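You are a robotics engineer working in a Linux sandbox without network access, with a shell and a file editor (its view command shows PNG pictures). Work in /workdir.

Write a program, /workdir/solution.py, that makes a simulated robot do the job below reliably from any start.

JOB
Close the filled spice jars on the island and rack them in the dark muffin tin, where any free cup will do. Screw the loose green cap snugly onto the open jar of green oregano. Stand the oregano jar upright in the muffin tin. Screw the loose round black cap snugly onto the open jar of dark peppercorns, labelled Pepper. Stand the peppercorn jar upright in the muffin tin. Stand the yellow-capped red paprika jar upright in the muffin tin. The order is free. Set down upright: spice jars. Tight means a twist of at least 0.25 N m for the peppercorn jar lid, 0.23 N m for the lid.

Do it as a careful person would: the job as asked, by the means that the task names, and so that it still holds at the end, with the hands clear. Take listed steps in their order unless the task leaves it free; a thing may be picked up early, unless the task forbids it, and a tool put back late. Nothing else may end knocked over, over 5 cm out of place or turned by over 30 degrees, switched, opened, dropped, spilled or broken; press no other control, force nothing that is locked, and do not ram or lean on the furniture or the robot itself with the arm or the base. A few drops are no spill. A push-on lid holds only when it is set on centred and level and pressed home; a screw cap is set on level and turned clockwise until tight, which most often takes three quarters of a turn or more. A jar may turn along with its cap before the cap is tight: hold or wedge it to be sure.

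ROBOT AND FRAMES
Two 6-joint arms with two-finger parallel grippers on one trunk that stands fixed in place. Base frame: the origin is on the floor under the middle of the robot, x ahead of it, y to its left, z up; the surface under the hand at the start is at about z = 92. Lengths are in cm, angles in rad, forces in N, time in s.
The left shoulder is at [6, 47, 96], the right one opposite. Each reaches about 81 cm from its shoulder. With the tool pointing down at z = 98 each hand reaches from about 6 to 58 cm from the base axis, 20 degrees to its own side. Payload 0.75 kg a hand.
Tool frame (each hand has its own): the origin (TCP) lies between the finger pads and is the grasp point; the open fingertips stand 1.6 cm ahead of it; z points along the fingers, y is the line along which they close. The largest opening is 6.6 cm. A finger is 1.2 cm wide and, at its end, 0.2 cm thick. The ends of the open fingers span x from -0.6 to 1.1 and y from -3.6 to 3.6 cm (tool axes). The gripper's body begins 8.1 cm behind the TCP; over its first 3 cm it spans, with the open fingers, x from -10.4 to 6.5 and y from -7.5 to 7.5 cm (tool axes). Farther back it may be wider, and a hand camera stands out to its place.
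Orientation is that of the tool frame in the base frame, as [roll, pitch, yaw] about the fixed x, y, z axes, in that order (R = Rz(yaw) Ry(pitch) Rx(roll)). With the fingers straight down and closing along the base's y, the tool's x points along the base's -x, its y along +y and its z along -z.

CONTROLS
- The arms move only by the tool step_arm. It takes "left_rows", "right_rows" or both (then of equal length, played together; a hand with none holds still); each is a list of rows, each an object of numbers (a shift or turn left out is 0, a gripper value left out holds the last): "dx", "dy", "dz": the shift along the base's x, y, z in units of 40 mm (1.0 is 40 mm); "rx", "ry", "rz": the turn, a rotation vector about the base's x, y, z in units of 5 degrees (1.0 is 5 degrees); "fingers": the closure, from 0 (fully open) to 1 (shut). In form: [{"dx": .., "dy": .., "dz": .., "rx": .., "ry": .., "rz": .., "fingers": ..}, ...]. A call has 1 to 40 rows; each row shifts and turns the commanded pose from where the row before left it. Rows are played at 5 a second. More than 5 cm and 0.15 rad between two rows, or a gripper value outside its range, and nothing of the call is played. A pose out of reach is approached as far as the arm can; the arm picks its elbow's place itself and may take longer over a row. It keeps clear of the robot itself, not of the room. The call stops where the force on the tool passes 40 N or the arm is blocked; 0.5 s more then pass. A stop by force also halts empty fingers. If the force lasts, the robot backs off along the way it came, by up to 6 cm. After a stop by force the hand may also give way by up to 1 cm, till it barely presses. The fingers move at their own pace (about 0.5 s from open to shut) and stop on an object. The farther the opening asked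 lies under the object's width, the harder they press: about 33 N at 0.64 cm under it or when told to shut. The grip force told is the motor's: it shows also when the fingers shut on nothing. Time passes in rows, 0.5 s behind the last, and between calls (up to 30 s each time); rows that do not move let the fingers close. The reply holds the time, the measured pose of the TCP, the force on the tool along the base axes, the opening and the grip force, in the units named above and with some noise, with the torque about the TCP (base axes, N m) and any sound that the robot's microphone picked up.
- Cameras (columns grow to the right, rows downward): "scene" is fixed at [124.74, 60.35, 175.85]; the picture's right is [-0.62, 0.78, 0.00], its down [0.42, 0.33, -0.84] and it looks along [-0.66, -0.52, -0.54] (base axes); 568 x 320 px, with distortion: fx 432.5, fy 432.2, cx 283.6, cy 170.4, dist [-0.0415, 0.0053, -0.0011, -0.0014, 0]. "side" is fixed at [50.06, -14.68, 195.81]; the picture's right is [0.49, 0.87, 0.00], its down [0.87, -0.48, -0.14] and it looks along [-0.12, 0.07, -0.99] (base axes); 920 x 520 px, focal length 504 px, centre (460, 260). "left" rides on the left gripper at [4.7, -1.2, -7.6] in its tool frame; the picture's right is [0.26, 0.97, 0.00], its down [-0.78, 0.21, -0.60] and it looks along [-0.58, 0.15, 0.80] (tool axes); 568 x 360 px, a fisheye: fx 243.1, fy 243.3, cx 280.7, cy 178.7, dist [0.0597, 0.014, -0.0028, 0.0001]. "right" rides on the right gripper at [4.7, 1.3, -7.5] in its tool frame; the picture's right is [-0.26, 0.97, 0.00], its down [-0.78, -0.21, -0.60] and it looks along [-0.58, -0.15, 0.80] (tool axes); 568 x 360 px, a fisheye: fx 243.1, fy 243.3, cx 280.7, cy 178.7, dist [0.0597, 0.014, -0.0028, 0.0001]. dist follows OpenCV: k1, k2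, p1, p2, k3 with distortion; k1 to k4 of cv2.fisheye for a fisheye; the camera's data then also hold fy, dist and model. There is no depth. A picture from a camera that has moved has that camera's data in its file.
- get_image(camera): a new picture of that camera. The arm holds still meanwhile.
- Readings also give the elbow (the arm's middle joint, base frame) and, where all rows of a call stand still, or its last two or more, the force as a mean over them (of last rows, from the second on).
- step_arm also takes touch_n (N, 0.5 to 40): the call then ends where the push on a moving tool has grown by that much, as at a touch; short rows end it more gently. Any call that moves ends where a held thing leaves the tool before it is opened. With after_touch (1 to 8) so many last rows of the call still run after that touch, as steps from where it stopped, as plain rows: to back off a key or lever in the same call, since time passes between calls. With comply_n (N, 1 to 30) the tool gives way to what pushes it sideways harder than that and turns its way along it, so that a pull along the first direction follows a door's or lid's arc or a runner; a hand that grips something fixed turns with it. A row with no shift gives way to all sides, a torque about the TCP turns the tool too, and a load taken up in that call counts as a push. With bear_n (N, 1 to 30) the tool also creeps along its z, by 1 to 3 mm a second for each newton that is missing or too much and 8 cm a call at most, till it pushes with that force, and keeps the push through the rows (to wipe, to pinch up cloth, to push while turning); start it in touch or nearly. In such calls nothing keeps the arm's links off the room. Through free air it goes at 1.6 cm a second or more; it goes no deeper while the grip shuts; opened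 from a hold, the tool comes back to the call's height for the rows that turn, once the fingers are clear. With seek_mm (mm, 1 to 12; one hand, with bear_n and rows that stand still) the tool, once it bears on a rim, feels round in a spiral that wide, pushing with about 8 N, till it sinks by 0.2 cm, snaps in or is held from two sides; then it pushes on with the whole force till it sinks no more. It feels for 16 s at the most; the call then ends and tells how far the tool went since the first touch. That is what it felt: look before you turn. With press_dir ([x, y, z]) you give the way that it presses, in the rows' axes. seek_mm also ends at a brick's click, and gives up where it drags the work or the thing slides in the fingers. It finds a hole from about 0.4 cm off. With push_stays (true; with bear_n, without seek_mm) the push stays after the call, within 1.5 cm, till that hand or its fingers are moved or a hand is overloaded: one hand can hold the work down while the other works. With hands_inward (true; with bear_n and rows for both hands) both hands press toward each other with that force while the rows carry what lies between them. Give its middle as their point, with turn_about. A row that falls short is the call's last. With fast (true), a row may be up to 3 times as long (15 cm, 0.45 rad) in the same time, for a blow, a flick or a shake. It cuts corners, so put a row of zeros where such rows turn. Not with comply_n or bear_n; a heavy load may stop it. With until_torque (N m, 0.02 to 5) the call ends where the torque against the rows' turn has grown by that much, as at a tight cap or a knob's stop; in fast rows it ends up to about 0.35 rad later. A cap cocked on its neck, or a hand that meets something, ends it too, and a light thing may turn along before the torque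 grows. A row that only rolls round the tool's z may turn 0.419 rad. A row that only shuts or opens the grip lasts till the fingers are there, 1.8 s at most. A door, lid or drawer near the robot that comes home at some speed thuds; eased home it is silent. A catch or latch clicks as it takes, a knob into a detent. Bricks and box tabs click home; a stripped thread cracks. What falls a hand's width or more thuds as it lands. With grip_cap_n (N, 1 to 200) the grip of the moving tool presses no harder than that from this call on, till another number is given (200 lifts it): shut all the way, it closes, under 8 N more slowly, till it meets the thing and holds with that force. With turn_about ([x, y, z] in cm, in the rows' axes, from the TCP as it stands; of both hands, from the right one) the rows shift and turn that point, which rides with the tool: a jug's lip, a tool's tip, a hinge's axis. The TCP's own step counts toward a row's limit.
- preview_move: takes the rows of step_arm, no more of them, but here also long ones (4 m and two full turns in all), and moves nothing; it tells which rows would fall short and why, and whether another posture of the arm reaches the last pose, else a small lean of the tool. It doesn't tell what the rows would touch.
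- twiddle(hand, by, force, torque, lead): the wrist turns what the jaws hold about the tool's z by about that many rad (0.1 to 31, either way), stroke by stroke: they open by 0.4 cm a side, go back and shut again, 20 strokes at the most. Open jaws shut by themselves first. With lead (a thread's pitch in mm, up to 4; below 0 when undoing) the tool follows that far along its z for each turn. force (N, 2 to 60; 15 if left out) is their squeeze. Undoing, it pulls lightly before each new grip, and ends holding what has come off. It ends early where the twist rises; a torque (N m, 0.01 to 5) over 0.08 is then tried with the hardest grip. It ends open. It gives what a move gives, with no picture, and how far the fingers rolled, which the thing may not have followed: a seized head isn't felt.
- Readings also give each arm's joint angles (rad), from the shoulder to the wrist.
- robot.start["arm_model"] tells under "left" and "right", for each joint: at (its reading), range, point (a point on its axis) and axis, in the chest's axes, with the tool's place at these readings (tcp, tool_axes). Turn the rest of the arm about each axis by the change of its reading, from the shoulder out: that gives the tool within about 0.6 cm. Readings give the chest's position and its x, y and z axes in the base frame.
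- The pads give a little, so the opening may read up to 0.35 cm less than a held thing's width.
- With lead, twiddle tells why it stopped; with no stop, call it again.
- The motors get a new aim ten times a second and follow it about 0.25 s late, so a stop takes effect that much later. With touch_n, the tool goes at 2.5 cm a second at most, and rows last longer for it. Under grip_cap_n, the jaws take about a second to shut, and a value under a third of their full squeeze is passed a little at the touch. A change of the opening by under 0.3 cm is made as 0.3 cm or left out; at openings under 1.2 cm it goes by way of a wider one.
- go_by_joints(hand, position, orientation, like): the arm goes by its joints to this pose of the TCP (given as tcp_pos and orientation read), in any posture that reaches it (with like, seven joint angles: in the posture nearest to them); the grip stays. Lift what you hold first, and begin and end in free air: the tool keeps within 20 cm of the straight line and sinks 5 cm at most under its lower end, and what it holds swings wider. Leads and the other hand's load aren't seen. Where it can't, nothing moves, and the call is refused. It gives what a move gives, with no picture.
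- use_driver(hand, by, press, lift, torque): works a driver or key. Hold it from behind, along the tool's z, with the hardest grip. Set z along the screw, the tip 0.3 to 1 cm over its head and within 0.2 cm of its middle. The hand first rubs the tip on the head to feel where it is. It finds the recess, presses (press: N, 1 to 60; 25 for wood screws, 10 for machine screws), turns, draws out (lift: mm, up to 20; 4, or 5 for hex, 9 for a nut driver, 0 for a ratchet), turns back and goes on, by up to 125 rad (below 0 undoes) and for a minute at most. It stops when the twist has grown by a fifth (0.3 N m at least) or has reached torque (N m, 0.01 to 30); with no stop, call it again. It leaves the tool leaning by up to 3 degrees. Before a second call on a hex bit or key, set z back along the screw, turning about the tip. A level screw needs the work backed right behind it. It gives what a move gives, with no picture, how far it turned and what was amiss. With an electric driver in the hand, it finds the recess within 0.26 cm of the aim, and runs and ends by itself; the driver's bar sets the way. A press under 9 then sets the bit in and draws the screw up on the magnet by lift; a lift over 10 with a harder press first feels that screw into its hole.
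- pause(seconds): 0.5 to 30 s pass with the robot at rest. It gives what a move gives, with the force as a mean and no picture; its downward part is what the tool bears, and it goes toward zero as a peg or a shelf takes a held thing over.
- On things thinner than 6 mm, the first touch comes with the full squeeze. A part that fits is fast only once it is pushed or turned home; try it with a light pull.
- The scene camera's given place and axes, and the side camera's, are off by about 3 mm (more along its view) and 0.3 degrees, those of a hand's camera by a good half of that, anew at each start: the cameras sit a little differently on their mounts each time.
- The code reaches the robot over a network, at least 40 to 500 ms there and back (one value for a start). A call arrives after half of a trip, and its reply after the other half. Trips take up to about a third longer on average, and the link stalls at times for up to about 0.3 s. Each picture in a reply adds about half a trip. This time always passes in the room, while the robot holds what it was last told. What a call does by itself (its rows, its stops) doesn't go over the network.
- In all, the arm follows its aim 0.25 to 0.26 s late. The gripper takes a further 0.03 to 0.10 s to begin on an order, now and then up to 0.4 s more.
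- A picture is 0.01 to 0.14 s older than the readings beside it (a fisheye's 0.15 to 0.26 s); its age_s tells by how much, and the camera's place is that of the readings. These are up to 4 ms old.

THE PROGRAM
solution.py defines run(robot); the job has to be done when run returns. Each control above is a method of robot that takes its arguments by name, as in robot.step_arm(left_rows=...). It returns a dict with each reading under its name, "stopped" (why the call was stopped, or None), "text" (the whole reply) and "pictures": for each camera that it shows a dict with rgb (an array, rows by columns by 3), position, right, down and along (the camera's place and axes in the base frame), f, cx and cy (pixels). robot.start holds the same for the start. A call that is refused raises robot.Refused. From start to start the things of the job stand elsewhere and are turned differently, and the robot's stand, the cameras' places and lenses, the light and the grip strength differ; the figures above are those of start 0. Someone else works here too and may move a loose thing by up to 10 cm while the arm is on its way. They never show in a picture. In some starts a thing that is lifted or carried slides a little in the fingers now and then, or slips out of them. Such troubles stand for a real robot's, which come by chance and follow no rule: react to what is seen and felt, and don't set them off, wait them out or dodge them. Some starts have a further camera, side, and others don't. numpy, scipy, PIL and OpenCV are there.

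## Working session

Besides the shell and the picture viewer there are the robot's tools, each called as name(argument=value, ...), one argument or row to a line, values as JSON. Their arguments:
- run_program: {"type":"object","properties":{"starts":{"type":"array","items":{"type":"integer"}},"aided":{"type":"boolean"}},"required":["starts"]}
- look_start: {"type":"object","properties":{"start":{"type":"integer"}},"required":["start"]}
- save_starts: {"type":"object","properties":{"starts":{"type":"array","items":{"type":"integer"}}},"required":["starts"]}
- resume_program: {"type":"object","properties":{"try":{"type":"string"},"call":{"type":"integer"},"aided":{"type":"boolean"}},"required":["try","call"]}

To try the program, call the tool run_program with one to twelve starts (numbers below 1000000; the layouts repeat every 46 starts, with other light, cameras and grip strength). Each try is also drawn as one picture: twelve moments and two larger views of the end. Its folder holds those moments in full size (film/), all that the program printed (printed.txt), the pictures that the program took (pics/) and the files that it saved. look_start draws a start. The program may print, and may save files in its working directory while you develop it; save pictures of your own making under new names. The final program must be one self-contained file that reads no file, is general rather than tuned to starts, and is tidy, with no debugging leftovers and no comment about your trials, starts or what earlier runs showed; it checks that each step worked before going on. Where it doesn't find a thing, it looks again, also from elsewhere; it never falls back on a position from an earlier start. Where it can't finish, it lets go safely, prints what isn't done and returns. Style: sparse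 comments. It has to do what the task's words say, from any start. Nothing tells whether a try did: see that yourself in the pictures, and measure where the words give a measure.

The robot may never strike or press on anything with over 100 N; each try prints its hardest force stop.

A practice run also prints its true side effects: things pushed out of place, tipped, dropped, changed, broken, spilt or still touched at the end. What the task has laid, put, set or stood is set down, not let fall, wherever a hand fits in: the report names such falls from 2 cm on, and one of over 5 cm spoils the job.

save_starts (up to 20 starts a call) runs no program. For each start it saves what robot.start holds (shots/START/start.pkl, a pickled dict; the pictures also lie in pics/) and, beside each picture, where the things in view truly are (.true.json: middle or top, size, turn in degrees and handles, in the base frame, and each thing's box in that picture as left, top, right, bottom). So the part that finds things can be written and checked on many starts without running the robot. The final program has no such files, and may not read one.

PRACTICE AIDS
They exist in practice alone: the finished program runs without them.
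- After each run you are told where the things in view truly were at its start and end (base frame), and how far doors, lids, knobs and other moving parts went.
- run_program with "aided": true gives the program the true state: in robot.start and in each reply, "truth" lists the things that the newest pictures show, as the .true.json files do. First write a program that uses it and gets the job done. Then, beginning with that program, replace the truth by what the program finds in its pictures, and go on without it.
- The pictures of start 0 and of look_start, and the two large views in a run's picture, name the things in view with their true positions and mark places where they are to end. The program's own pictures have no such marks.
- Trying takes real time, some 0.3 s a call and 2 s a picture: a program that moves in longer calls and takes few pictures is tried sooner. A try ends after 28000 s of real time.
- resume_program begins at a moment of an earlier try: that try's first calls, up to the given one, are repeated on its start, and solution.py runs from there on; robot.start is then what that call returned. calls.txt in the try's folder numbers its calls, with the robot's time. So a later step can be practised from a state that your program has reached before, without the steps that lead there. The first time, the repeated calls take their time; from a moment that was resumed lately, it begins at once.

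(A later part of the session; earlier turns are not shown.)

```bash
cd /workdir/dev; cat src/1_base.py src/2_arm.py src/3_view.py
```

```text
"""Caps the two open spice jars and racks all three jars in the muffin tin. Lengths in cm, angles in rad."""
import contextlib
import copy
import itertools
from dataclasses import dataclass, replace

import cv2
import numpy as np
from scipy import ndimage
from scipy.optimize import least_squares
from scipy.spatial import distance
from scipy.spatial.transform import Rotation

DEG = np.pi / 180
UP = np.array([0, 0, 1.])
DOWN = 90 * DEG
TABLE = 92.0


class Trouble(Exception):
    """A step did not work out."""


def rot(v):
    return Rotation.from_rotvec(v).as_matrix()


def rotvec(R):
    return Rotation.from_matrix(R).as_rotvec()


def rz(a):
    c, s = np.cos(a), np.sin(a)
    return np.array([[c, -s, 0], [s, c, 0], [0, 0, 1]])


def ry(a):
    c, s = np.cos(a), np.sin(a)
    return np.array([[c, 0, s], [0, 1, 0], [-s, 0, c]])


def wrap(a):
    return (a + np.pi) % (2 * np.pi) - np.pi


def norm(v):
    return np.linalg.norm(v, axis=-1)


def unit(v):
    return v / (norm(v)[..., None] + 1e-12)


def at(xy, z):
    return np.array([xy[0], xy[1], z], float)


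def circle(n):
    a = np.arange(n) * 2 * np.pi / n
    return np.stack([np.cos(a), np.sin(a), 0 * a], 1)


def aim(heading, pitch, roll=0.0):
    """Tool axes for fingers that point along the heading, pitched below the horizon."""
    return rz(heading) @ ry(np.pi / 2 + pitch) @ rz(roll)


def sample(image, uv):
    uv = np.asarray(uv, np.float32)
    flat = uv.reshape(-1, uv.shape[-2], 2)
    out = cv2.remap(image, flat, None, cv2.INTER_LINEAR, borderMode=cv2.BORDER_REPLICATE)
    return out.reshape(uv.shape[:-1] + image.shape[2:])


# ---------------------------------------------------------------- arms

# Joints: waist, shoulder, elbow, forearm roll, wrist pitch, tool roll.
JOINT_LOW = np.array([-3.0, -1.75, 0.55, -3.0, -1.75, -2.95])
JOINT_HIGH = np.array([3.0, 1.17, 2.95, 3.0, 2.15, 2.95])
PLAY = np.array([.002, .016, .006, .002, .004, .002])  # lag of a joint behind its aim, from friction
STIFFNESS = np.array([150, 130, 330, np.inf, 70, np.inf])  # N m per rad
SHORT = "out of reach"


def split(row):
    """A row in as many equal parts as its length calls for."""
    shift, turn = (norm(np.array([row.get(kind + axis, 0) for axis in "xyz"])) for kind in "dr")
    n = int(max(shift / 1.2, turn / 1.68)) + 1
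    return [{name: value / n for name, value in row.items()}] * n


def halved(path):
    """The same way in twice as many steps."""
    return path[:1] + [q for a, b in zip(path, path[1:]) for q in ((a + b) / 2, b)]


class Link:
    """The robot's calls, with the newest readings."""

    def __init__(self, robot):
        self.robot = robot
        self.last = robot.start

    def call(self, name, **args):
        try:
            reply = getattr(self.robot, name)(**args)
        except self.robot.Refused as why:
            raise Trouble(f"{name} was refused: {why}")
        if "left_tcp_pos" in reply:
            self.last = reply
        return reply


class Arm:
    def __init__(self, link, name):
        self.link, self.name = link, name
        model = link.last["arm_model"][name]
        points = np.array(model["point"])
        upper = points[3] - points[1]
        self.shoulder = points[1] + link.last["chest position"]
        self.lengths = norm(np.array([upper, points[5] - points[3], model["tcp"] - points[5]]))
        self.bend = np.arctan2(upper @ np.cross(model["axis"][1], UP), upper[2]) - model["at"][1]
        g = np.sign(model["axis"][0][2])
        self.signs = np.array([g, 1, 1, g, 1, g])
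        self.side = np.sign(self.shoulder[1])
        self.home = self.read("joint angles")
        self.zero = np.zeros(6)  # true minus read joint angles
        self.play = np.zeros(6)
        self.load = None

    def read(self, what):
        return np.array(self.link.last[f"{self.name}_{what}"], float)

    def opening(self):
        return float(self.read("opening"))

    def force(self):
        return self.read("mean force" if f"{self.name}_mean force" in self.link.last else "ft_force")

    def joints(self):
        return self.read("joint angles")[[0, 1, 3, 4, 5, 6]] * self.signs + self.zero

    def chain(self, q):
        """Elbow, wrist, TCP and tool axes."""
        waist = rz(q[0])
        elbow = self.shoulder + waist @ ry(q[1] + self.bend)[:, 2] * self.lengths[0]
        fore = waist @ ry(q[1] + q[2])
        wrist = elbow + fore[:, 2] * self.lengths[1]
        R = fore @ rz(q[3]) @ ry(q[4]) @ rz(q[5])
        return elbow, wrist, wrist + R[:, 2] * self.lengths[2], R

    def pose(self, q=None):
        return self.chain(self.joints() if q is None else q)[2:]

    def solve(self, p, R):
        """Joint angles for a pose, with the forearm rolled least."""
        a, b, c = self.lengths
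        w = p - R[:, 2] * c - self.shoulder
        d = np.clip(norm(w), 1, a + b - .01)
        q0 = np.arctan2(w[1], w[0])
        q1 = np.arccos(w[2] / norm(w)) - np.arccos((a * a + d * d - b * b) / (2 * a * d)) - self.bend
        q2 = np.arccos((d * d - a * a - b * b) / (2 * a * b)) + self.bend
        M = (rz(q0) @ ry(q1 + q2)).T @ R
        q3 = np.arctan(M[1, 2] * M[0, 2] / (M[0, 2] ** 2 + 1e-6))
        M = rz(-q3) @ M
        return np.array([q0, q1, q2, q3, np.arctan2(M[0, 2], M[2, 2]), np.arctan2(M[1, 0], M[1, 1])])

    @staticmethod
    def allows(q, slack=0.0):
        return bool(np.all(q > JOINT_LOW - slack * np.eye(6)[2]) and np.all(q < JOINT_HIGH))

    def heading(self, p):
        return np.arctan2(p[1] - self.shoulder[1], p[0] - self.shoulder[0])

    def reach(self, p):
        return norm(np.asarray(p)[..., :2] - self.shoulder[:2])

    def polar(self, heading, radius, z):
        return at(self.shoulder[:2] + radius * np.array([np.cos(heading), np.sin(heading)]), z)

    def slack(self, limit=1):
        """How far the motors' aim lies from the joints, judged by the torque they spend."""
        q = self.joints()
        elbow, wrist, _, _ = self.chain(q)
        F, across = self.force() / 100, rz(q[0])[:, 1]
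        about_shoulder = np.cross(wrist - self.shoulder, F)
        pitch_axis = (rz(q[0]) @ ry(q[1] + q[2]) @ rz(q[3]))[:, 1]
        torque = np.array([about_shoulder[2], about_shoulder @ across - .35, np.cross(wrist - elbow, F) @ across,
                           0, self.read("moment") @ pitch_axis, 0])
        return np.where(np.isfinite(STIFFNESS), np.clip(-torque / STIFFNESS, -limit * PLAY, limit * PLAY), self.play)

    def send(self, rows, **options):
        rows = [part for row in rows for part in split(row)]
        for i in range(0, len(rows), 40):
            reply = self.link.call("step_arm", **{f"{self.name}_rows": rows[i:i + 40]}, **options)
            if reply["stopped"] or SHORT in reply["text"]:
                return reply["stopped"] or SHORT
        return None

    def row(self, q0, q1):
        (a, A), (b, B) = self.pose(q0 - self.zero), self.pose(q1 - self.zero)
        values = [*(b - a) / 4, *rotvec(B @ A.T) / (5 * DEG)]
        return dict(zip(("dx", "dy", "dz", "rx", "ry", "rz"), map(float, values)))

    def rows(self, path):
        """Rows for joint waypoints, leading each joint by its play."""
        self.play = self.slack()
        q, rows = path[0], []
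        for ahead in path[1:]:
            before = q + self.play
            self.play = np.clip(self.play + np.where(abs(ahead - q) > .0015, np.sign(ahead - q), 0), -PLAY, PLAY)
            q = ahead
            rows.append(self.row(before, q + self.play))
        return rows

    def follow(self, path):
        """Plays joint waypoints. Where a row falls short, as it may with the wrist straight, goes on from there."""
        for _ in range(5):
            stopped = self.send(self.rows(path))
            if stopped != SHORT:
                break
            q = self.joints()
            ahead = path[min(norm((path - q)[:, [0, 1, 2, 4]]).argmin() + 1, len(path) - 1):]
            path = [*np.linspace(q, ahead[0], 6), *ahead[1:]]
        return stopped

    def line(self, start, end, step=2.0):
        (a, A), (b, B) = start, end
        turn = rotvec(B @ A.T)
        n = int(max(1, np.ceil(norm(b - a) / step), np.ceil(norm(turn) / .125)))
        return [self.solve(a + (b - a) * t, rot(turn * t) @ A) for t in np.linspace(0, 1, n + 1)]

    def arc(self, q0, q1, bulge=(0, 0), step=3.0):
        """Poses on an arc round the shoulder, whose middle is pushed aside by the bulge."""
        ends = np.array([[self.heading(p), self.reach(p), p[2]] for p, _ in (self.pose(q0), self.pose(q1))])

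        def waypoint(t):
            return (self.polar(*ends[0] + t * (ends[1] - ends[0])) + at(bulge, 0) * np.sin(np.pi * t),
                    self.pose(q0 + t * (q1 - q0))[1])

        poses = [waypoint(t) for t in np.linspace(0, 1, 5)]
        n = 4 * max(max(norm(b - a) / step, norm(rotvec(B @ A.T)) / .11) for (a, A), (b, B) in zip(poses, poses[1:]))
        return [waypoint(t) for t in np.linspace(0, 1, int(n) + 2)]

    def through(self, poses, step=3.0):
        return [self.solve(*poses[0])] + [q for pair in zip(poses, poses[1:]) for q in self.line(*pair, 1.2 * step)[1:]]

    def swing_to(self, q):
        self.follow(self.through(self.arc(self.joints(), q)))

    def drawn_in(self, p, R):
        """The pose itself, or if it is beyond an easy reach, the same drawn in towards the shoulder."""
        w = p - R[:, 2] * self.lengths[2] - self.shoulder
        excess = norm(w[:2]) - np.sqrt(max(58.6 ** 2 - w[2] ** 2, 0))
        return p - max(excess, 0) * at(unit(w[:2]), 0), R

    def rest(self):
        heading = self.side * 25 * DEG
        return self.polar(heading, 25, TABLE + 24), aim(heading, DOWN)

    def park(self):
        self.swing_to(self.solve(*self.rest()))

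    def untwist(self):
        """Turns a forearm that has rolled over back again. The tool ends where it is."""
        self.link.call("go_by_joints", hand=self.name, position=self.read("tcp_pos").tolist(),
                       orientation=self.read("orientation").tolist(), like=self.home.tolist())

    def move(self, p, R, step=2.0):
        return self.follow(self.line(self.pose(), (p, R), step))

    def settle(self, p, R, within=.13, tries=7):
        for _ in range(tries):
            a, A = self.pose()
            if norm((p - a) * [1, 1, .5]) < within and norm(rotvec(R @ A.T)) < 4 * within * DEG:
                return
            self.move(p, R)

    def roll(self, angle, step, **options):
        """Turns the tool about its own axis."""
        turn = self.pose(self.joints() - self.zero)[1][:, 2] * step / (5 * DEG)
        return self.send([dict(zip(("rx", "ry", "rz"), map(float, turn)))] * round(angle / step), **options)

    def relax(self):
        """Brings the aim back to where the arm is, so that it neither creeps nor presses."""
        q = self.joints()
        self.send([self.row(q + self.slack(4), q), {}])
        self.play[:] = 0

    def fingers(self, closure):
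        self.send([{"fingers": float(closure)}, {}])
        return self.opening()


# ---------------------------------------------------------------- pictures

LENS = (4.72, 1.25, -7.53)  # the right hand's camera in its tool frame; the left one is its mirror image
FINGER_HULLS = (
    np.array([(x, y, 1.65) for x in (-.2, .95) for y in (0, .25)]
             + [(x, y, -4.8) for x in (-1.5, 2.7) for y in (0, 3.2)]),
    np.array([(x, y, z) for x in (-2, 2.7) for y in (0, 3.5) for z in (-4.6, -10)]),
)


class Camera:
    """A camera and its errors: six joint zeros if it rides on an arm, then a turn and a shift on its mount."""

    def __init__(self, name, arm=None):
        self.name, self.arm = name, arm
        self.errors = np.zeros(12)
        self.mount, self.counter_shade = None, None
        self.spread = (np.r_[np.array([1.7, .5, .5, 3, 3, 4, .2, .2, .2]) * DEG, .13, .13, .22] if arm
                       else np.r_[np.zeros(6), np.full(3, .3 * DEG), np.full(3, .35)])


class View:
    """One picture with its lens, its place and the parts that the robot hides."""

    def __init__(self, picture, camera):
        self.camera, arm = camera, camera.arm
        self.log = np.log(picture["rgb"].astype(np.float32) + 6)
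        self.grey = np.ascontiguousarray(self.log.mean(2))
        self.colours, self.fields = None, {}
        self.focal = np.array([picture["f"], picture.get("fy", picture["f"])])
        self.centre = np.array([picture["cx"], picture["cy"]])
        self.fisheye = picture.get("model") == "fisheye"
        self.dist = np.array(picture.get("dist", [0] * 5), float)
        u, _, v = np.linalg.svd(np.column_stack([picture["right"], picture["down"], picture["along"]]))
        self.joints = arm.joints() - arm.zero if arm else np.zeros(6)
        if camera.mount is None:
            place = np.array(LENS) * [1, -arm.side, 1] if arm else np.array(picture["position"])
            camera.mount = place, self.carrier(self.joints)[1].T @ u @ v
        self.recalibrate()
        self.hidden = np.ones(self.grey.shape, np.uint8)
        self.hidden[3:-3, 3:-3] = 0
        if arm:
            self.hide_fingers(arm)

    def carrier(self, q):
        return self.camera.arm.pose(q) if self.camera.arm else (np.zeros(3), np.eye(3))

    def placed(self, errors, q=None):
        p, R = self.carrier(self.joints + errors[:6] if q is None else q)
        place, axes = self.camera.mount
        return p + R @ (place + errors[9:]), R @ rot(errors[6:9]) @ axes

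    def recalibrate(self):
        self.pos, self.R = self.placed(self.camera.errors)

    def project(self, points, pos=None, R=None):
        q = (points - (self.pos if pos is None else pos)) @ (self.R if R is None else R)
        x, y, z = np.moveaxis(q, -1, 0)
        k = self.dist
        if self.fisheye:
            r = np.hypot(x, y) + 1e-9
            t = np.arctan2(r, z)
            s = np.minimum(t * t, 2.5)
            m = t * (1 + s * (k[0] + s * (k[1] + s * (k[2] + s * k[3])))) / r
            u, v = x * m, y * m
        else:
            z = np.maximum(z, 1e-3)
            x, y = np.clip(x / z, -1.5, 1.5), np.clip(y / z, -1.5, 1.5)
            s = x * x + y * y
            m = 1 + s * (k[0] + s * (k[1] + s * k[4]))
            u = x * m + 2 * k[2] * x * y + k[3] * (s + 2 * x * x)
            v = y * m + k[2] * (s + 2 * y * y) + 2 * k[3] * x * y
        return np.stack([u, v], -1) * self.focal + self.centre

    def sees(self, uv):
        pixel = np.clip(uv + .5, 0, np.array(self.hidden.shape[::-1]) - 1).astype(int)
        return self.hidden[pixel[..., 1], pixel[..., 0]] == 0

    def hide(self, corners, margin=1):
        """Masks the convex body with these corners."""
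        t = np.linspace(0, 1, 7)[:, None, None, None]
        points = (corners[:, None] * t + corners[None] * (1 - t)).reshape(-1, 3)
        points = points[unit(points - self.pos) @ self.R[:, 2] > .1]
        if len(points):
            hull = cv2.convexHull(self.project(points).astype(np.int32))
            cv2.fillConvexPoly(self.hidden, hull, 1)
            cv2.polylines(self.hidden, [hull], True, 1, 2 * margin + 1)

    def without(self, bodies):
        view = copy.copy(self)
        view.hidden = self.hidden.copy()
        for body in bodies:
            view.hide(body.corners())
        return view

    def hide_fingers(self, arm):
        p, R = arm.pose()
        for hull, side in itertools.product(FINGER_HULLS, (-1, 1)):
            self.hide(p + ((hull + [0, arm.opening() / 2, 0]) * [1, side, 1]) @ R.T, 5)
        rows, columns = np.indices(self.hidden.shape)
        self.hidden[np.hypot(columns - self.centre[0], rows - self.centre[1]) > 1.12 * self.focal[0]] = 1

    def hide_arm(self, arm):
        elbow, wrist, p, R = arm.chain(arm.joints())
        cube = np.array(list(itertools.product((-1, 1), repeat=3)))
        base = arm.shoulder - 8 * UP
        for a, b in ((base, arm.shoulder), (arm.shoulder, elbow), (elbow, wrist), (wrist, p - 10 * R[:, 2])):
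            self.hide(np.vstack([a + 4.5 * cube, b + 4.5 * cube]))
        wide = arm.opening() / 2
        self.hide(p + np.vstack([cube * [1, wide + .5, 0] + [0, 0, 1.6], cube * [2.7, 7.6, 2.7] - [0, 0, 7.8]]) @ R.T)
        self.hide(p + (cube * [9, 2.4, 3.4] - [2.5, 0, 11]) @ R.T)

    def outline(self, points, tangents, outward, pos=None, R=None):
        """Pixels of edge points and the edges' outward normals in the picture."""
        uv = self.project(points, pos, R)
        along = unit(self.project(points + .02 * tangents, pos, R) - uv)
        normal = along[..., ::-1] * [1, -1]
        flip = np.sign(((self.project(points + .02 * outward, pos, R) - uv) * normal).sum(-1))
        return uv, normal * flip[..., None]

    def find_edges(self, image, uv, normal, reach, least):
        """Nearest strong rise of the image along each normal: its pixel, and whether there is one."""
        t = np.arange(-reach - 1, reach + 1.01, .25)
        profile = sample(image, uv[:, None] + t[:, None] * normal[:, None])
        rise, t = profile[:, 4:] - profile[:, :-4], t[2:-2]
        k = (rise * np.exp(-.35 * (t / reach) ** 2)).argmax(1)
        found = uv + t[k][:, None] * normal
        return found, (rise[np.arange(len(k)), k] > least) & (k > 0) & (k < len(t) - 1) & self.sees(found)


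def slopes(image, blur, scale):
    """Gradient of a picture, saturated so that weak and strong edges count alike."""
    smooth = cv2.GaussianBlur(image, (0, 0), blur)
    g = np.dstack([cv2.Sobel(smooth, cv2.CV_32F, 1, 0), cv2.Sobel(smooth, cv2.CV_32F, 0, 1)]) / 8
    return (g / (norm(g)[..., None] + scale)).astype(np.float32)


class Grid:
    """Cells on a level plane; rows run along x, columns along y."""

    def __init__(self, low, high, cell):
        self.low, self.cell = np.array(low, float), cell
        self.xy = np.stack(np.meshgrid(*[np.arange(a, b, cell) for a, b in zip(low, high)], indexing="ij"), -1)

    def plane(self, z):
        return np.dstack([self.xy, np.full(self.xy.shape[:2], z)])

    def best(self, score):
        k = np.unravel_index(score.argmax(), score.shape)
        return self.xy[k], float(score[k])

    def lookup(self, values, points):
        k = np.round((points[..., :2] - self.low) / self.cell).astype(int)
        return values[np.clip(k[..., 0], 0, values.shape[0] - 1), np.clip(k[..., 1], 0, values.shape[1] - 1)]
```

```bash
cd /workdir/dev; cat src/4_tin.py src/6_world.py; cat replay.py t_fit.py
```

```text
# ---------------------------------------------------------------- the tin

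TIN_HALF = np.array([17.5, 13.25])
TIN_TOP = TABLE + 3.12
CUP_FLOOR = TABLE + .4
CUP_RADIUS = 3.5
CUPS = np.array([(8.02 * i, 8.32 * j, 0) for i in (-1.5, -.5, .5, 1.5) for j in (-1, 0, 1)])


@dataclass
class Tin:
    x: float
    y: float
    yaw: float

    @property
    def xy(self):
        return np.array([self.x, self.y])

    def place(self, local):
        return local @ rz(self.yaw).T + [self.x, self.y, TIN_TOP]

    def edges(self):
        """Points on the cups' rims and the outline, their tangents, and normals towards the lighter side."""
        points, normals = [(CUPS[:, None] + CUP_RADIUS * circle(24)).reshape(-1, 3)], [np.tile(circle(24), (12, 1))]
        for out in circle(4):
            side = np.cross(UP, out)
            half = abs(side[:2]) @ TIN_HALF - 3.3
            points.append(out * (abs(out[:2]) @ TIN_HALF) + np.linspace(-half, half, 22)[:, None] * side)
            normals.append(np.tile(out, (22, 1)))
        normals = np.vstack(normals) @ rz(self.yaw).T
        return self.place(np.vstack(points)), np.cross(UP, normals), normals

    def distance(self, points):
        """Level distance from the outline, negative within."""
        d = abs((points[..., :2] - self.xy) @ rz(self.yaw)[:2, :2]) - TIN_HALF
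        return norm(np.maximum(d, 0)) + np.minimum(d.max(-1), 0)

    def corners(self):
        return self.place(np.array(list(itertools.product(*[(-h, h) for h in TIN_HALF], (TABLE - TIN_TOP, 0)))))


def search_tin(views, near=None, blur=1.2):
    """Best match of the tin's edges in the views, anywhere or near a former place, with its score from 0 to 1."""
    grid = Grid(near.xy - 35, near.xy + 35, .5) if near else Grid((20, -85), (115, 85), .5)
    total, count = 0, 0
    for view in views:
        uv = view.project(grid.plane(TIN_TOP))
        seen = cv2.erode(view.sees(uv).astype(np.uint8), np.ones((3, 3)))[..., None]
        total = total + slopes(sample(view.grey, uv), blur, .02)[..., ::-1] * seen
        count = count + seen
    field = (total / np.maximum(count, 1)).astype(np.float32)
    best = None, -1
    for yaw in near.yaw + np.arange(-40, 41, 2) * DEG if near else np.arange(0, 180, 2) * DEG:
        points, _, normals = Tin(0, 0, yaw).edges()
        kernel = np.zeros((91, 91, 2), np.float32)
        np.add.at(kernel, tuple(np.round(points[:, :2] / grid.cell + 45).astype(int).T), normals[:, :2] / len(points))
        scores = sum(cv2.filter2D(field[..., k], -1, kernel[..., k], borderType=cv2.BORDER_CONSTANT) for k in (0, 1))
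        if near and yaw == near.yaw:  # a shift by one cup fits nearly as well
            scores[norm(grid.xy - near.xy) < 1] *= 1.2
        xy, score = grid.best(scores)
        if score > best[1]:
            best = Tin(*xy, yaw), score
    return best


def turn_to_tin(view, tin):
    """Camera axes that bring the tin's edges onto the picture's, for a hand that is not yet calibrated."""
    points, tangents, outward = (part[::2] for part in tin.edges())
    field = slopes(view.grey, 2, .015) * (view.hidden == 0)[..., None]
    normal = view.outline(points, tangents, outward)[1]
    steps, best = np.arange(-12, 12.1, .8) * DEG, (-np.inf, None)
    for roll in np.arange(-12, 12.1, 2) * DEG:
        turns = view.R @ rot([(a, b, roll) for a in steps for b in steps])
        scores = (sample(field, view.project(points[None], R=turns)) * normal).sum((1, 2))
        best = max(best, (scores.max(), turns[scores.argmax()]), key=lambda pair: pair[0])
    return best[1]


def match_tin(view, tin, R):
    """The tin's edge pixels in a hand view: which of its points, where, and their normals."""
    points, tangents, outward = tin.edges()
    pos, image = view.pos, cv2.GaussianBlur(view.grey, (0, 0), .7)
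    for reach in (7, 5, 4, 3, 2, 2):
        uv, normal = view.outline(points, tangents, outward, pos, R)
        found, good = view.find_edges(image, uv, normal, reach, .025)
        if good.sum() < 50:
            return None

        def misfit(x):
            gap = view.project(points[good], pos + x[3:], rot(x[:3]) @ R) - found[good]
            return np.r_[(gap * normal[good]).sum(1), .15 * (pos + x[3:] - view.pos)]

        fit = least_squares(misfit, np.zeros(6), loss="cauchy", f_scale=.4)
        pos, R = pos + fit.x[3:], rot(fit.x[:3]) @ R
    if np.median(abs(fit.fun)) > .4 or good.sum() < .6 * view.sees(uv).sum():
        return None
    return good, found[good], normal[good]


def refit_tin(view, tin):
    """The tin as this calibrated view has it, or None if it is not about there."""
    match = match_tin(view, tin, view.R)
    if match is None:
        return None
    good, found, normal = match

    def moved(x):
        return Tin(tin.x + x[0], tin.y + x[1], tin.yaw + x[2] * DEG)

    def misfit(x):
        return np.r_[((view.project(moved(x).edges()[0][good] + x[3] * UP) - found) * normal).sum(1), 3 * x[3]]

    return moved(least_squares(misfit, np.zeros(4), loss="soft_l1", f_scale=.5).x)


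def calibrate(matches, tin):
    """Fits the cameras' errors and the tin's place to the tin's edges. Returns the tin and each view's misfit."""
    cameras = list(dict.fromkeys(view.camera for view, _ in matches))

    def unpack(x):
        errors = {camera: part * camera.spread for camera, part in zip(cameras, x[3:].reshape(-1, 12))}
        return Tin(tin.x + x[0], tin.y + x[1], tin.yaw + x[2] * DEG), errors

    def gaps(x):
        moved, errors = unpack(x)
        points = moved.edges()[0]
        return [((view.project(points[good], *view.placed(errors[view.camera])) - found) * normal).sum(1)
                for view, (good, found, normal) in matches]

    def cost(x, scale):
        gap = np.concatenate(gaps(x)) / scale
        return np.r_[scale * np.sign(gap) * np.sqrt(np.log1p(gap * gap)), x[:3] / 2, 1.5 * x[3:]]

    x = np.zeros(3 + 12 * len(cameras))
    for scale in (8, 1.5, .4):
        x = least_squares(cost, x, args=(scale,), ftol=1e-4).x
    fitted, errors = unpack(x)
    for camera in cameras:
        camera.errors = errors[camera]
        if camera.arm:
            camera.arm.zero = camera.errors[:6]
    return fitted, [float(np.median(abs(gap))) for gap in gaps(x)]


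# ---------------------------------------------------------------- free space

OPEN = 6.6
BULGES = np.vstack([[0, 0]] + [radius * circle(8)[:, :2] for radius in (7, 3.5, 12)])


def box(xs, ys, zs):
    return np.array(list(itertools.product(xs, ys, zs)), float)


FINGER = np.vstack([box((-.15 - .25 * d, .9 + .28 * d), (0, .2 + .46 * d), (1.6 - d,)) for d in np.arange(0, 6.6, 1.3)]
                   + [box((-2.5, 2.7), (3.3,), (-7,))])
BODY = np.vstack([box((-2, 2), np.linspace(-7.6, 7.6, 7), (-7.8, -10.5)), box((4.3, 6.3), (-2.3, 2.3), (-7.6, -9.8)),
                  *[box((x,), (-2.1, 2.1), (z,)) for x, z in ((-10.2, -9.7), (-11.3, -12), (-6.3, -11.4), (-7.5, -14.2))]])


class Load:
    """A thing with its foot here, gripped in this pose. Its foot and axis are kept in the tool frame."""

    def __init__(self, thing, grip, foot, pose):
        self.thing, self.arm, self.pitch = thing, grip.arm, grip.pitch
        self.shape, self.fit, self.seen, self.balks = thing.shape, 0, True, 0
        self.sighted = None  # the foot as the hand's camera has it
        self.put(foot, thing.axes[:, 2], pose)
        self.as_taken = self.foot, self.axis

    def put(self, foot, axis, pose=None):
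        p, R = pose or self.arm.pose()
        self.foot, self.axis = (foot - p) @ R, axis @ R

    def slid(self):
        return norm(self.foot - self.as_taken[0])

    def secure(self):
        return self.slid() < max(self.thing.height / 6, .9)

    def placed(self, as_taken=False):
        """Its foot and its axes in the base frame."""
        (p, R), (foot, axis) = self.arm.pose(), self.as_taken if as_taken else (self.foot, self.axis)
        ahead = unit(np.cross([0, 1, 0], axis))
        return p + R @ foot, R @ np.column_stack([ahead, np.cross(axis, ahead), axis])

    def corners(self):
        foot, axes = self.placed()
        return foot + self.thing.hull() @ axes.T


def arm_points(arm, q, opening=OPEN, load=None):
    """Points that cover the hand, the forearm and the load, each with a level and an upright radius."""
    elbow, wrist, p, R = arm.chain(q)
    finger = FINGER + [0, opening / 2, 0]
    hand = p + np.vstack([finger, finger * [1, -1, 1], BODY]) @ R.T
    tube = np.vstack([np.linspace(p - 11.5 * R[:, 2], wrist, 4), np.linspace(wrist, elbow, 9)[1:]])
    parts = [np.c_[hand, np.zeros((len(hand), 2))], np.c_[tube, np.full((len(tube), 2), 3.3)]]
    if load:
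        axis = p + np.linspace(load.foot, load.foot + load.axis * load.thing.height, 3) @ R.T
        parts.append(np.c_[axis, np.tile([1, norm((R @ load.axis)[:2])], (3, 1)) * load.thing.radius])
    return np.vstack(parts)


class Counter:
    """The counter top as the views show it: how much room there is at each place, and what else stands on it."""

    def __init__(self, views, tin, things=()):
        self.grid = grid = Grid((12, -90), (100, 90), 1)
        points = grid.plane(TABLE)
        gap = tin.distance(points)
        total, weight, known = 0, 0, gap < 4
        for view in views:
            if view.colours:
                uv, ray = view.project(points), view.pos - points
                seen = view.without([tin, *things]).sees(uv)
                w = seen * unit(ray)[..., 2] ** 2 * np.minimum(1, 60 / norm(ray))
                total, weight = total + w * sample(view.colours["counter"], uv), weight + w
        for thing in things:
            known |= norm(grid.xy - thing.xy) < 6
        bare = ndimage.binary_opening(known | (total > .55 * weight) & (weight > .05), iterations=2)
        labels = ndimage.label(bare)[0]
        bare = labels == grid.lookup(labels, tin.xy)
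        top = cv2.fillConvexPoly(np.zeros(bare.shape, np.uint8), cv2.convexHull(cv2.findNonZero(bare.astype(np.uint8))), 1)
        self.inside = ndimage.distance_transform_edt(top)
        foreign = ndimage.binary_opening(~bare & (self.inside > 4) & (weight > .3), iterations=3)
        self.foreign = ndimage.distance_transform_edt(~foreign) if foreign.any() else np.full(bare.shape, 99.)
        self.room = ndimage.distance_transform_edt(ndimage.binary_closing(bare, iterations=2))
        self.points = points[bare & ~known][::3]


class World:
    """What is known of the scene, and the room that it leaves the arms."""

    def __init__(self, arms):
        self.arms, self.tin, self.counter = arms, None, None
        self.jars, self.caps = make_things()

    def loads(self):
        return [arm.load for arm in self.arms if arm.load]

    def loose(self):
        """The things that belong on the counter for now."""
        held = [load.thing for load in self.loads()]
        things = [jar for jar in self.jars if not jar.racked] + [jar.cap for jar in self.jars if not jar.capped]
        return [thing for thing in things if thing not in held]

    def standing(self):
        return [thing for thing in self.loose() if thing.xy is not None] + [jar for jar in self.jars if jar.racked]

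    def move_tin(self, tin):
        self.tin = tin
        for jar in self.jars:
            if jar.racked:
                jar.xy = tin.place(CUPS[jar.cup])[:2]

    def other(self, arm):
        return self.arms[arm is self.arms[0]]

    def posts(self, skip=(), target=None):
        """The standing things as rows of x, y, radius and top; the open fingers may come closer to their target."""
        posts = [(x, y, radius - .8 * (thing is target), top)
                 for thing in self.standing() if thing not in skip for x, y, radius, top in thing.posts()]
        return np.array(posts).reshape(-1, 4)

    def gaps(self, points, posts):
        """The level and the upright gap from each point to the counter, the tin, foreign things and each post."""
        level = np.column_stack([np.full(len(points), -9.), self.tin.distance(points),
                                 self.counter.grid.lookup(self.counter.foreign, points) + 1,
                                 distance.cdist(points[:, :2], posts[:, :2]) - posts[:, 2]])
        tops = np.r_[TABLE - 1.2, TIN_TOP - .8, TABLE + 14, posts[:, 3]]
        return level - points[:, 3:4], points[:, 2:3] - points[:, 4:] - tops

    def clearance(self, points, posts):
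        return np.maximum(*self.gaps(points, posts)).min()

    def ways(self, arm, start, goal, posts, load=None, bulges=BULGES):
        """Ways between two sets of joint angles, with their costs. A load is kept low; an empty hand rises."""
        opening, low = 2 * load.thing.radius if load else OPEN, load is not None
        ends = [self.clearance(arm_points(arm, q, opening, load), posts) - .3 for q in (start, goal)]
        for bulge in bulges:
            poses = arm.arc(start, goal, bulge, 1.6 if low else 3)
            poses[1:-1] = [arm.drawn_in(*pose) for pose in poses[1:-1]]
            p = np.array([point for point, _ in poses])
            run = np.r_[0, np.cumsum(norm(np.diff(p[:, :2], axis=0)))]
            margins = np.minimum(1.8, np.minimum(ends[0] + .2 * run, ends[1] + .2 * (run[-1] - run)))
            z = p[:, 2].copy()
            for k in range(1, len(p) - 1):
                level, upright = self.gaps(arm_points(arm, arm.solve(*poses[k]), opening, load), posts)
                least = p[k, 2] + margins[k] + .8 - upright[level < margins[k]].min()
                z[k] = max(least, min(p[0, 2], p[-1, 2]) if low else TABLE + 16 if run[-1] > 25 else p[k, 2])
            z = np.max(z - 1.3 * abs(run - run[:, None]), axis=1)
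            lifted = [arm.drawn_in(at(point, height), R) for (point, R), height in zip(poses, z)]
            poses = poses[:1] + lifted[int(z[0] < p[0, 2] + .5):len(z) - int(z[-1] < p[-1, 2] + .5)] + poses[-1:]
            path = arm.through(poses, 1.6 if low else 3)
            smooth = all(arm.allows(q, .12) for q in path[1:]) and abs(np.diff(path, axis=0))[1:].max(initial=0) < .6
            if smooth or not low:
                over_tin = ramp(-self.tin.distance(p), -2, 0)
                off_counter = ramp(-self.counter.grid.lookup(self.counter.inside, p), -4, 0)
                risk = np.mean(.5 * (z - z.min()) + 4 * over_tin + 12 * off_counter) if low else 0
                rise = z.max() - max(p[0, 2], p[-1, 2]) + 100 * (not smooth)
                yield run[-1] * (1 + risk) + (8 if low else 1) * rise, rise, path

    def route(self, arm, goal, target=None):
        """The best free way to these joint angles."""
        other = self.other(arm)
        theirs = arm_points(other, other.joints(), other.opening(), other.load)
        posts = np.vstack([self.posts(target=target), np.c_[theirs[:, [0, 1, 3]], theirs[:, 2] + theirs[:, 4]]])
        best = None
        for way in self.ways(arm, arm.joints(), goal, posts, arm.load):
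            best = min(best or way, way, key=lambda way: way[0])
            if not arm.load and best[1] < 1:
                break
        if best is None:
            raise Trouble(f"no free way for the {arm.name} arm")
        return best[2]


import sys; sys.path.insert(0,'/workdir/dev')
from sol import *; import pickle, glob, os, time
np.set_printoptions(precision=2,suppress=True,linewidth=170)
def load(run): return pickle.load(open(f'/workdir/runs/{run}/log.pkl','rb'))
def truth_of(tr):
    o={}; jars=sorted([t for t in tr if t['name']=='spice jar'],key=lambda t:t['centre'][1])
    for t in tr:
        n=t['name']
        if n=='muffin tin': o['tin']=t
        elif n=='peppercorn jar': o['pep']=t
        elif n=='peppercorn jar lid': o['bla']=t
        elif n=='lid': o['gre' if t['centre'][2]<96 else 'yel']=t
    if len(jars)==2: o['pap'],o['ore']=jars
    return o
def views_of(L,cal=None,upto=None,only=None):
    class R_: start=L[0][2]
    link=Link(R_); arms={n:Arm(link,n) for n in ('left','right')}; out={}
    cams={n:Camera(n,arms.get(n)) for n in L[0][2]['pictures']}
    for n,e in (cal or {}).items():
        cams[n].errors=e
        if n in arms: arms[n].zero=e[:6]
    for i,(n,k,r) in enumerate(L[:upto]):
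        if 'left_tcp_pos' in r: link.last=r
        if i==0 or (only is not None and i>30 and i not in only): continue
        for c,p in r['pictures'].items():
            v=View(p,cams[c]); v.rgb=p['rgb']; v.name=c; v.state=link.last; v.truth=r.get('truth')
            for a in arms.values():
                if a is not v.camera.arm: v.hide_arm(a)
            out[i]=v
    return arms,cams,out
def calibrated(run,n=12,only=None):
    L=load(run); f=f'/workdir/runs/{run}/cal.pkl'
    if not os.path.exists(f):
        arms,cams,V=views_of(L); H=list(V.values())[:n]; tin,_=search_tin([v for v in H if not v.camera.arm])
        M=[(v,match_tin(v,tin,turn_to_tin(v,tin) if v.camera.arm else v.R)) for v in H]; tin,e=calibrate([m for m in M if m[1]],tin)
        [v.recalibrate() for v in H]
        M=[(v,match_tin(v,tin,v.R)) for v in H]; tin,e=calibrate([m for m in M if m[1]],tin); print(run,np.array(e))
        pickle.dump(({n:c.errors for n,c in cams.items()},(tin.x,tin.y,tin.yaw)),open(f,'wb'))
    cal,t=pickle.load(open(f,'rb'))
    return (L,Tin(*t))+views_of(L,cal,only=only)
def resumed(run,base,n):
    """log of a resumed run, with the base run's calibration"""
    L=load(base)[:n+1]+load(run)[1:]; cal,t=pickle.load(open(f'/workdir/runs/{base}/cal.pkl','rb'))
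    return (L,Tin(*t))+views_of(L,cal)
from replay import *
def draw(im,v,shape,foot,axes=np.eye(3),s=1,col=(0,0,255),off=(0,0)):
    for u in (v.project(foot+np.vstack([p.edge((v.pos-foot)@axes)[0] for p in shape])@axes.T)+.5-off)*s-.5: cv2.circle(im,(int(round(u[0]*16)),int(round(u[1]*16))),14,col,-1,cv2.LINE_AA,4)
def crop(v,foot,h,size=300,shapes=()):
    uv=v.project(foot+np.vstack([circle(8)*2.8,circle(8)*2.8+h*UP])); c=(uv.min(0)+uv.max(0))/2; r=int(max(uv.max(0)-uv.min(0))/2+4)
    o=(c-r).astype(int); s=size/(2*r)
    im=cv2.warpAffine(v.rgb[:,:,::-1],np.array([[s,0,(.5-o[0])*s-.5],[0,s,(.5-o[1])*s-.5]]),(size,size),flags=cv2.INTER_CUBIC)
    im=np.clip(im*(200/np.percentile(im,95)),0,255).astype(np.uint8)
    for sh,f,*a in shapes: draw(im,v,sh,f,*a,s=s,off=o)
    return im
def sheet(ims,cols,f='/tmp/m1.png'):
    while len(ims)%cols: ims.append(ims[0]*0)
    cv2.imwrite(f,np.vstack([np.hstack(ims[i:i+cols]) for i in range(0,len(ims),cols)]))
if __name__=='__main__':
  ims=[]
  for run in sys.argv[2:]:
    L,tin,arms,cams,V=calibrated(run); notes=pickle.load(open(f'runs/{run}/notes.pkl','rb')); jars,caps=make_things(); TH={t.name:t for t in jars+caps}; T=truth_of(L[0][2]['truth'])
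    for i,name,xy in notes:
        if name[:3] not in sys.argv[1].split(','): continue
        th=TH[name]; v=V[i]; sh=th.mouth if getattr(th,'mouth',0) and norm(v.pos[:2]-xy)<4 else th.shape; foot,sc=fit_shape(v,sh,at(xy,TABLE)); print(run,i,name,foot[:2]-T[name[:3]]['centre'][:2],'%.2f'%sc)
        ims.append(crop(v,foot,th.height,360,[(sh,foot)]))
  sheet(ims,3 if len(ims)<7 else 4 if len(ims)%4==0 else 3)
```

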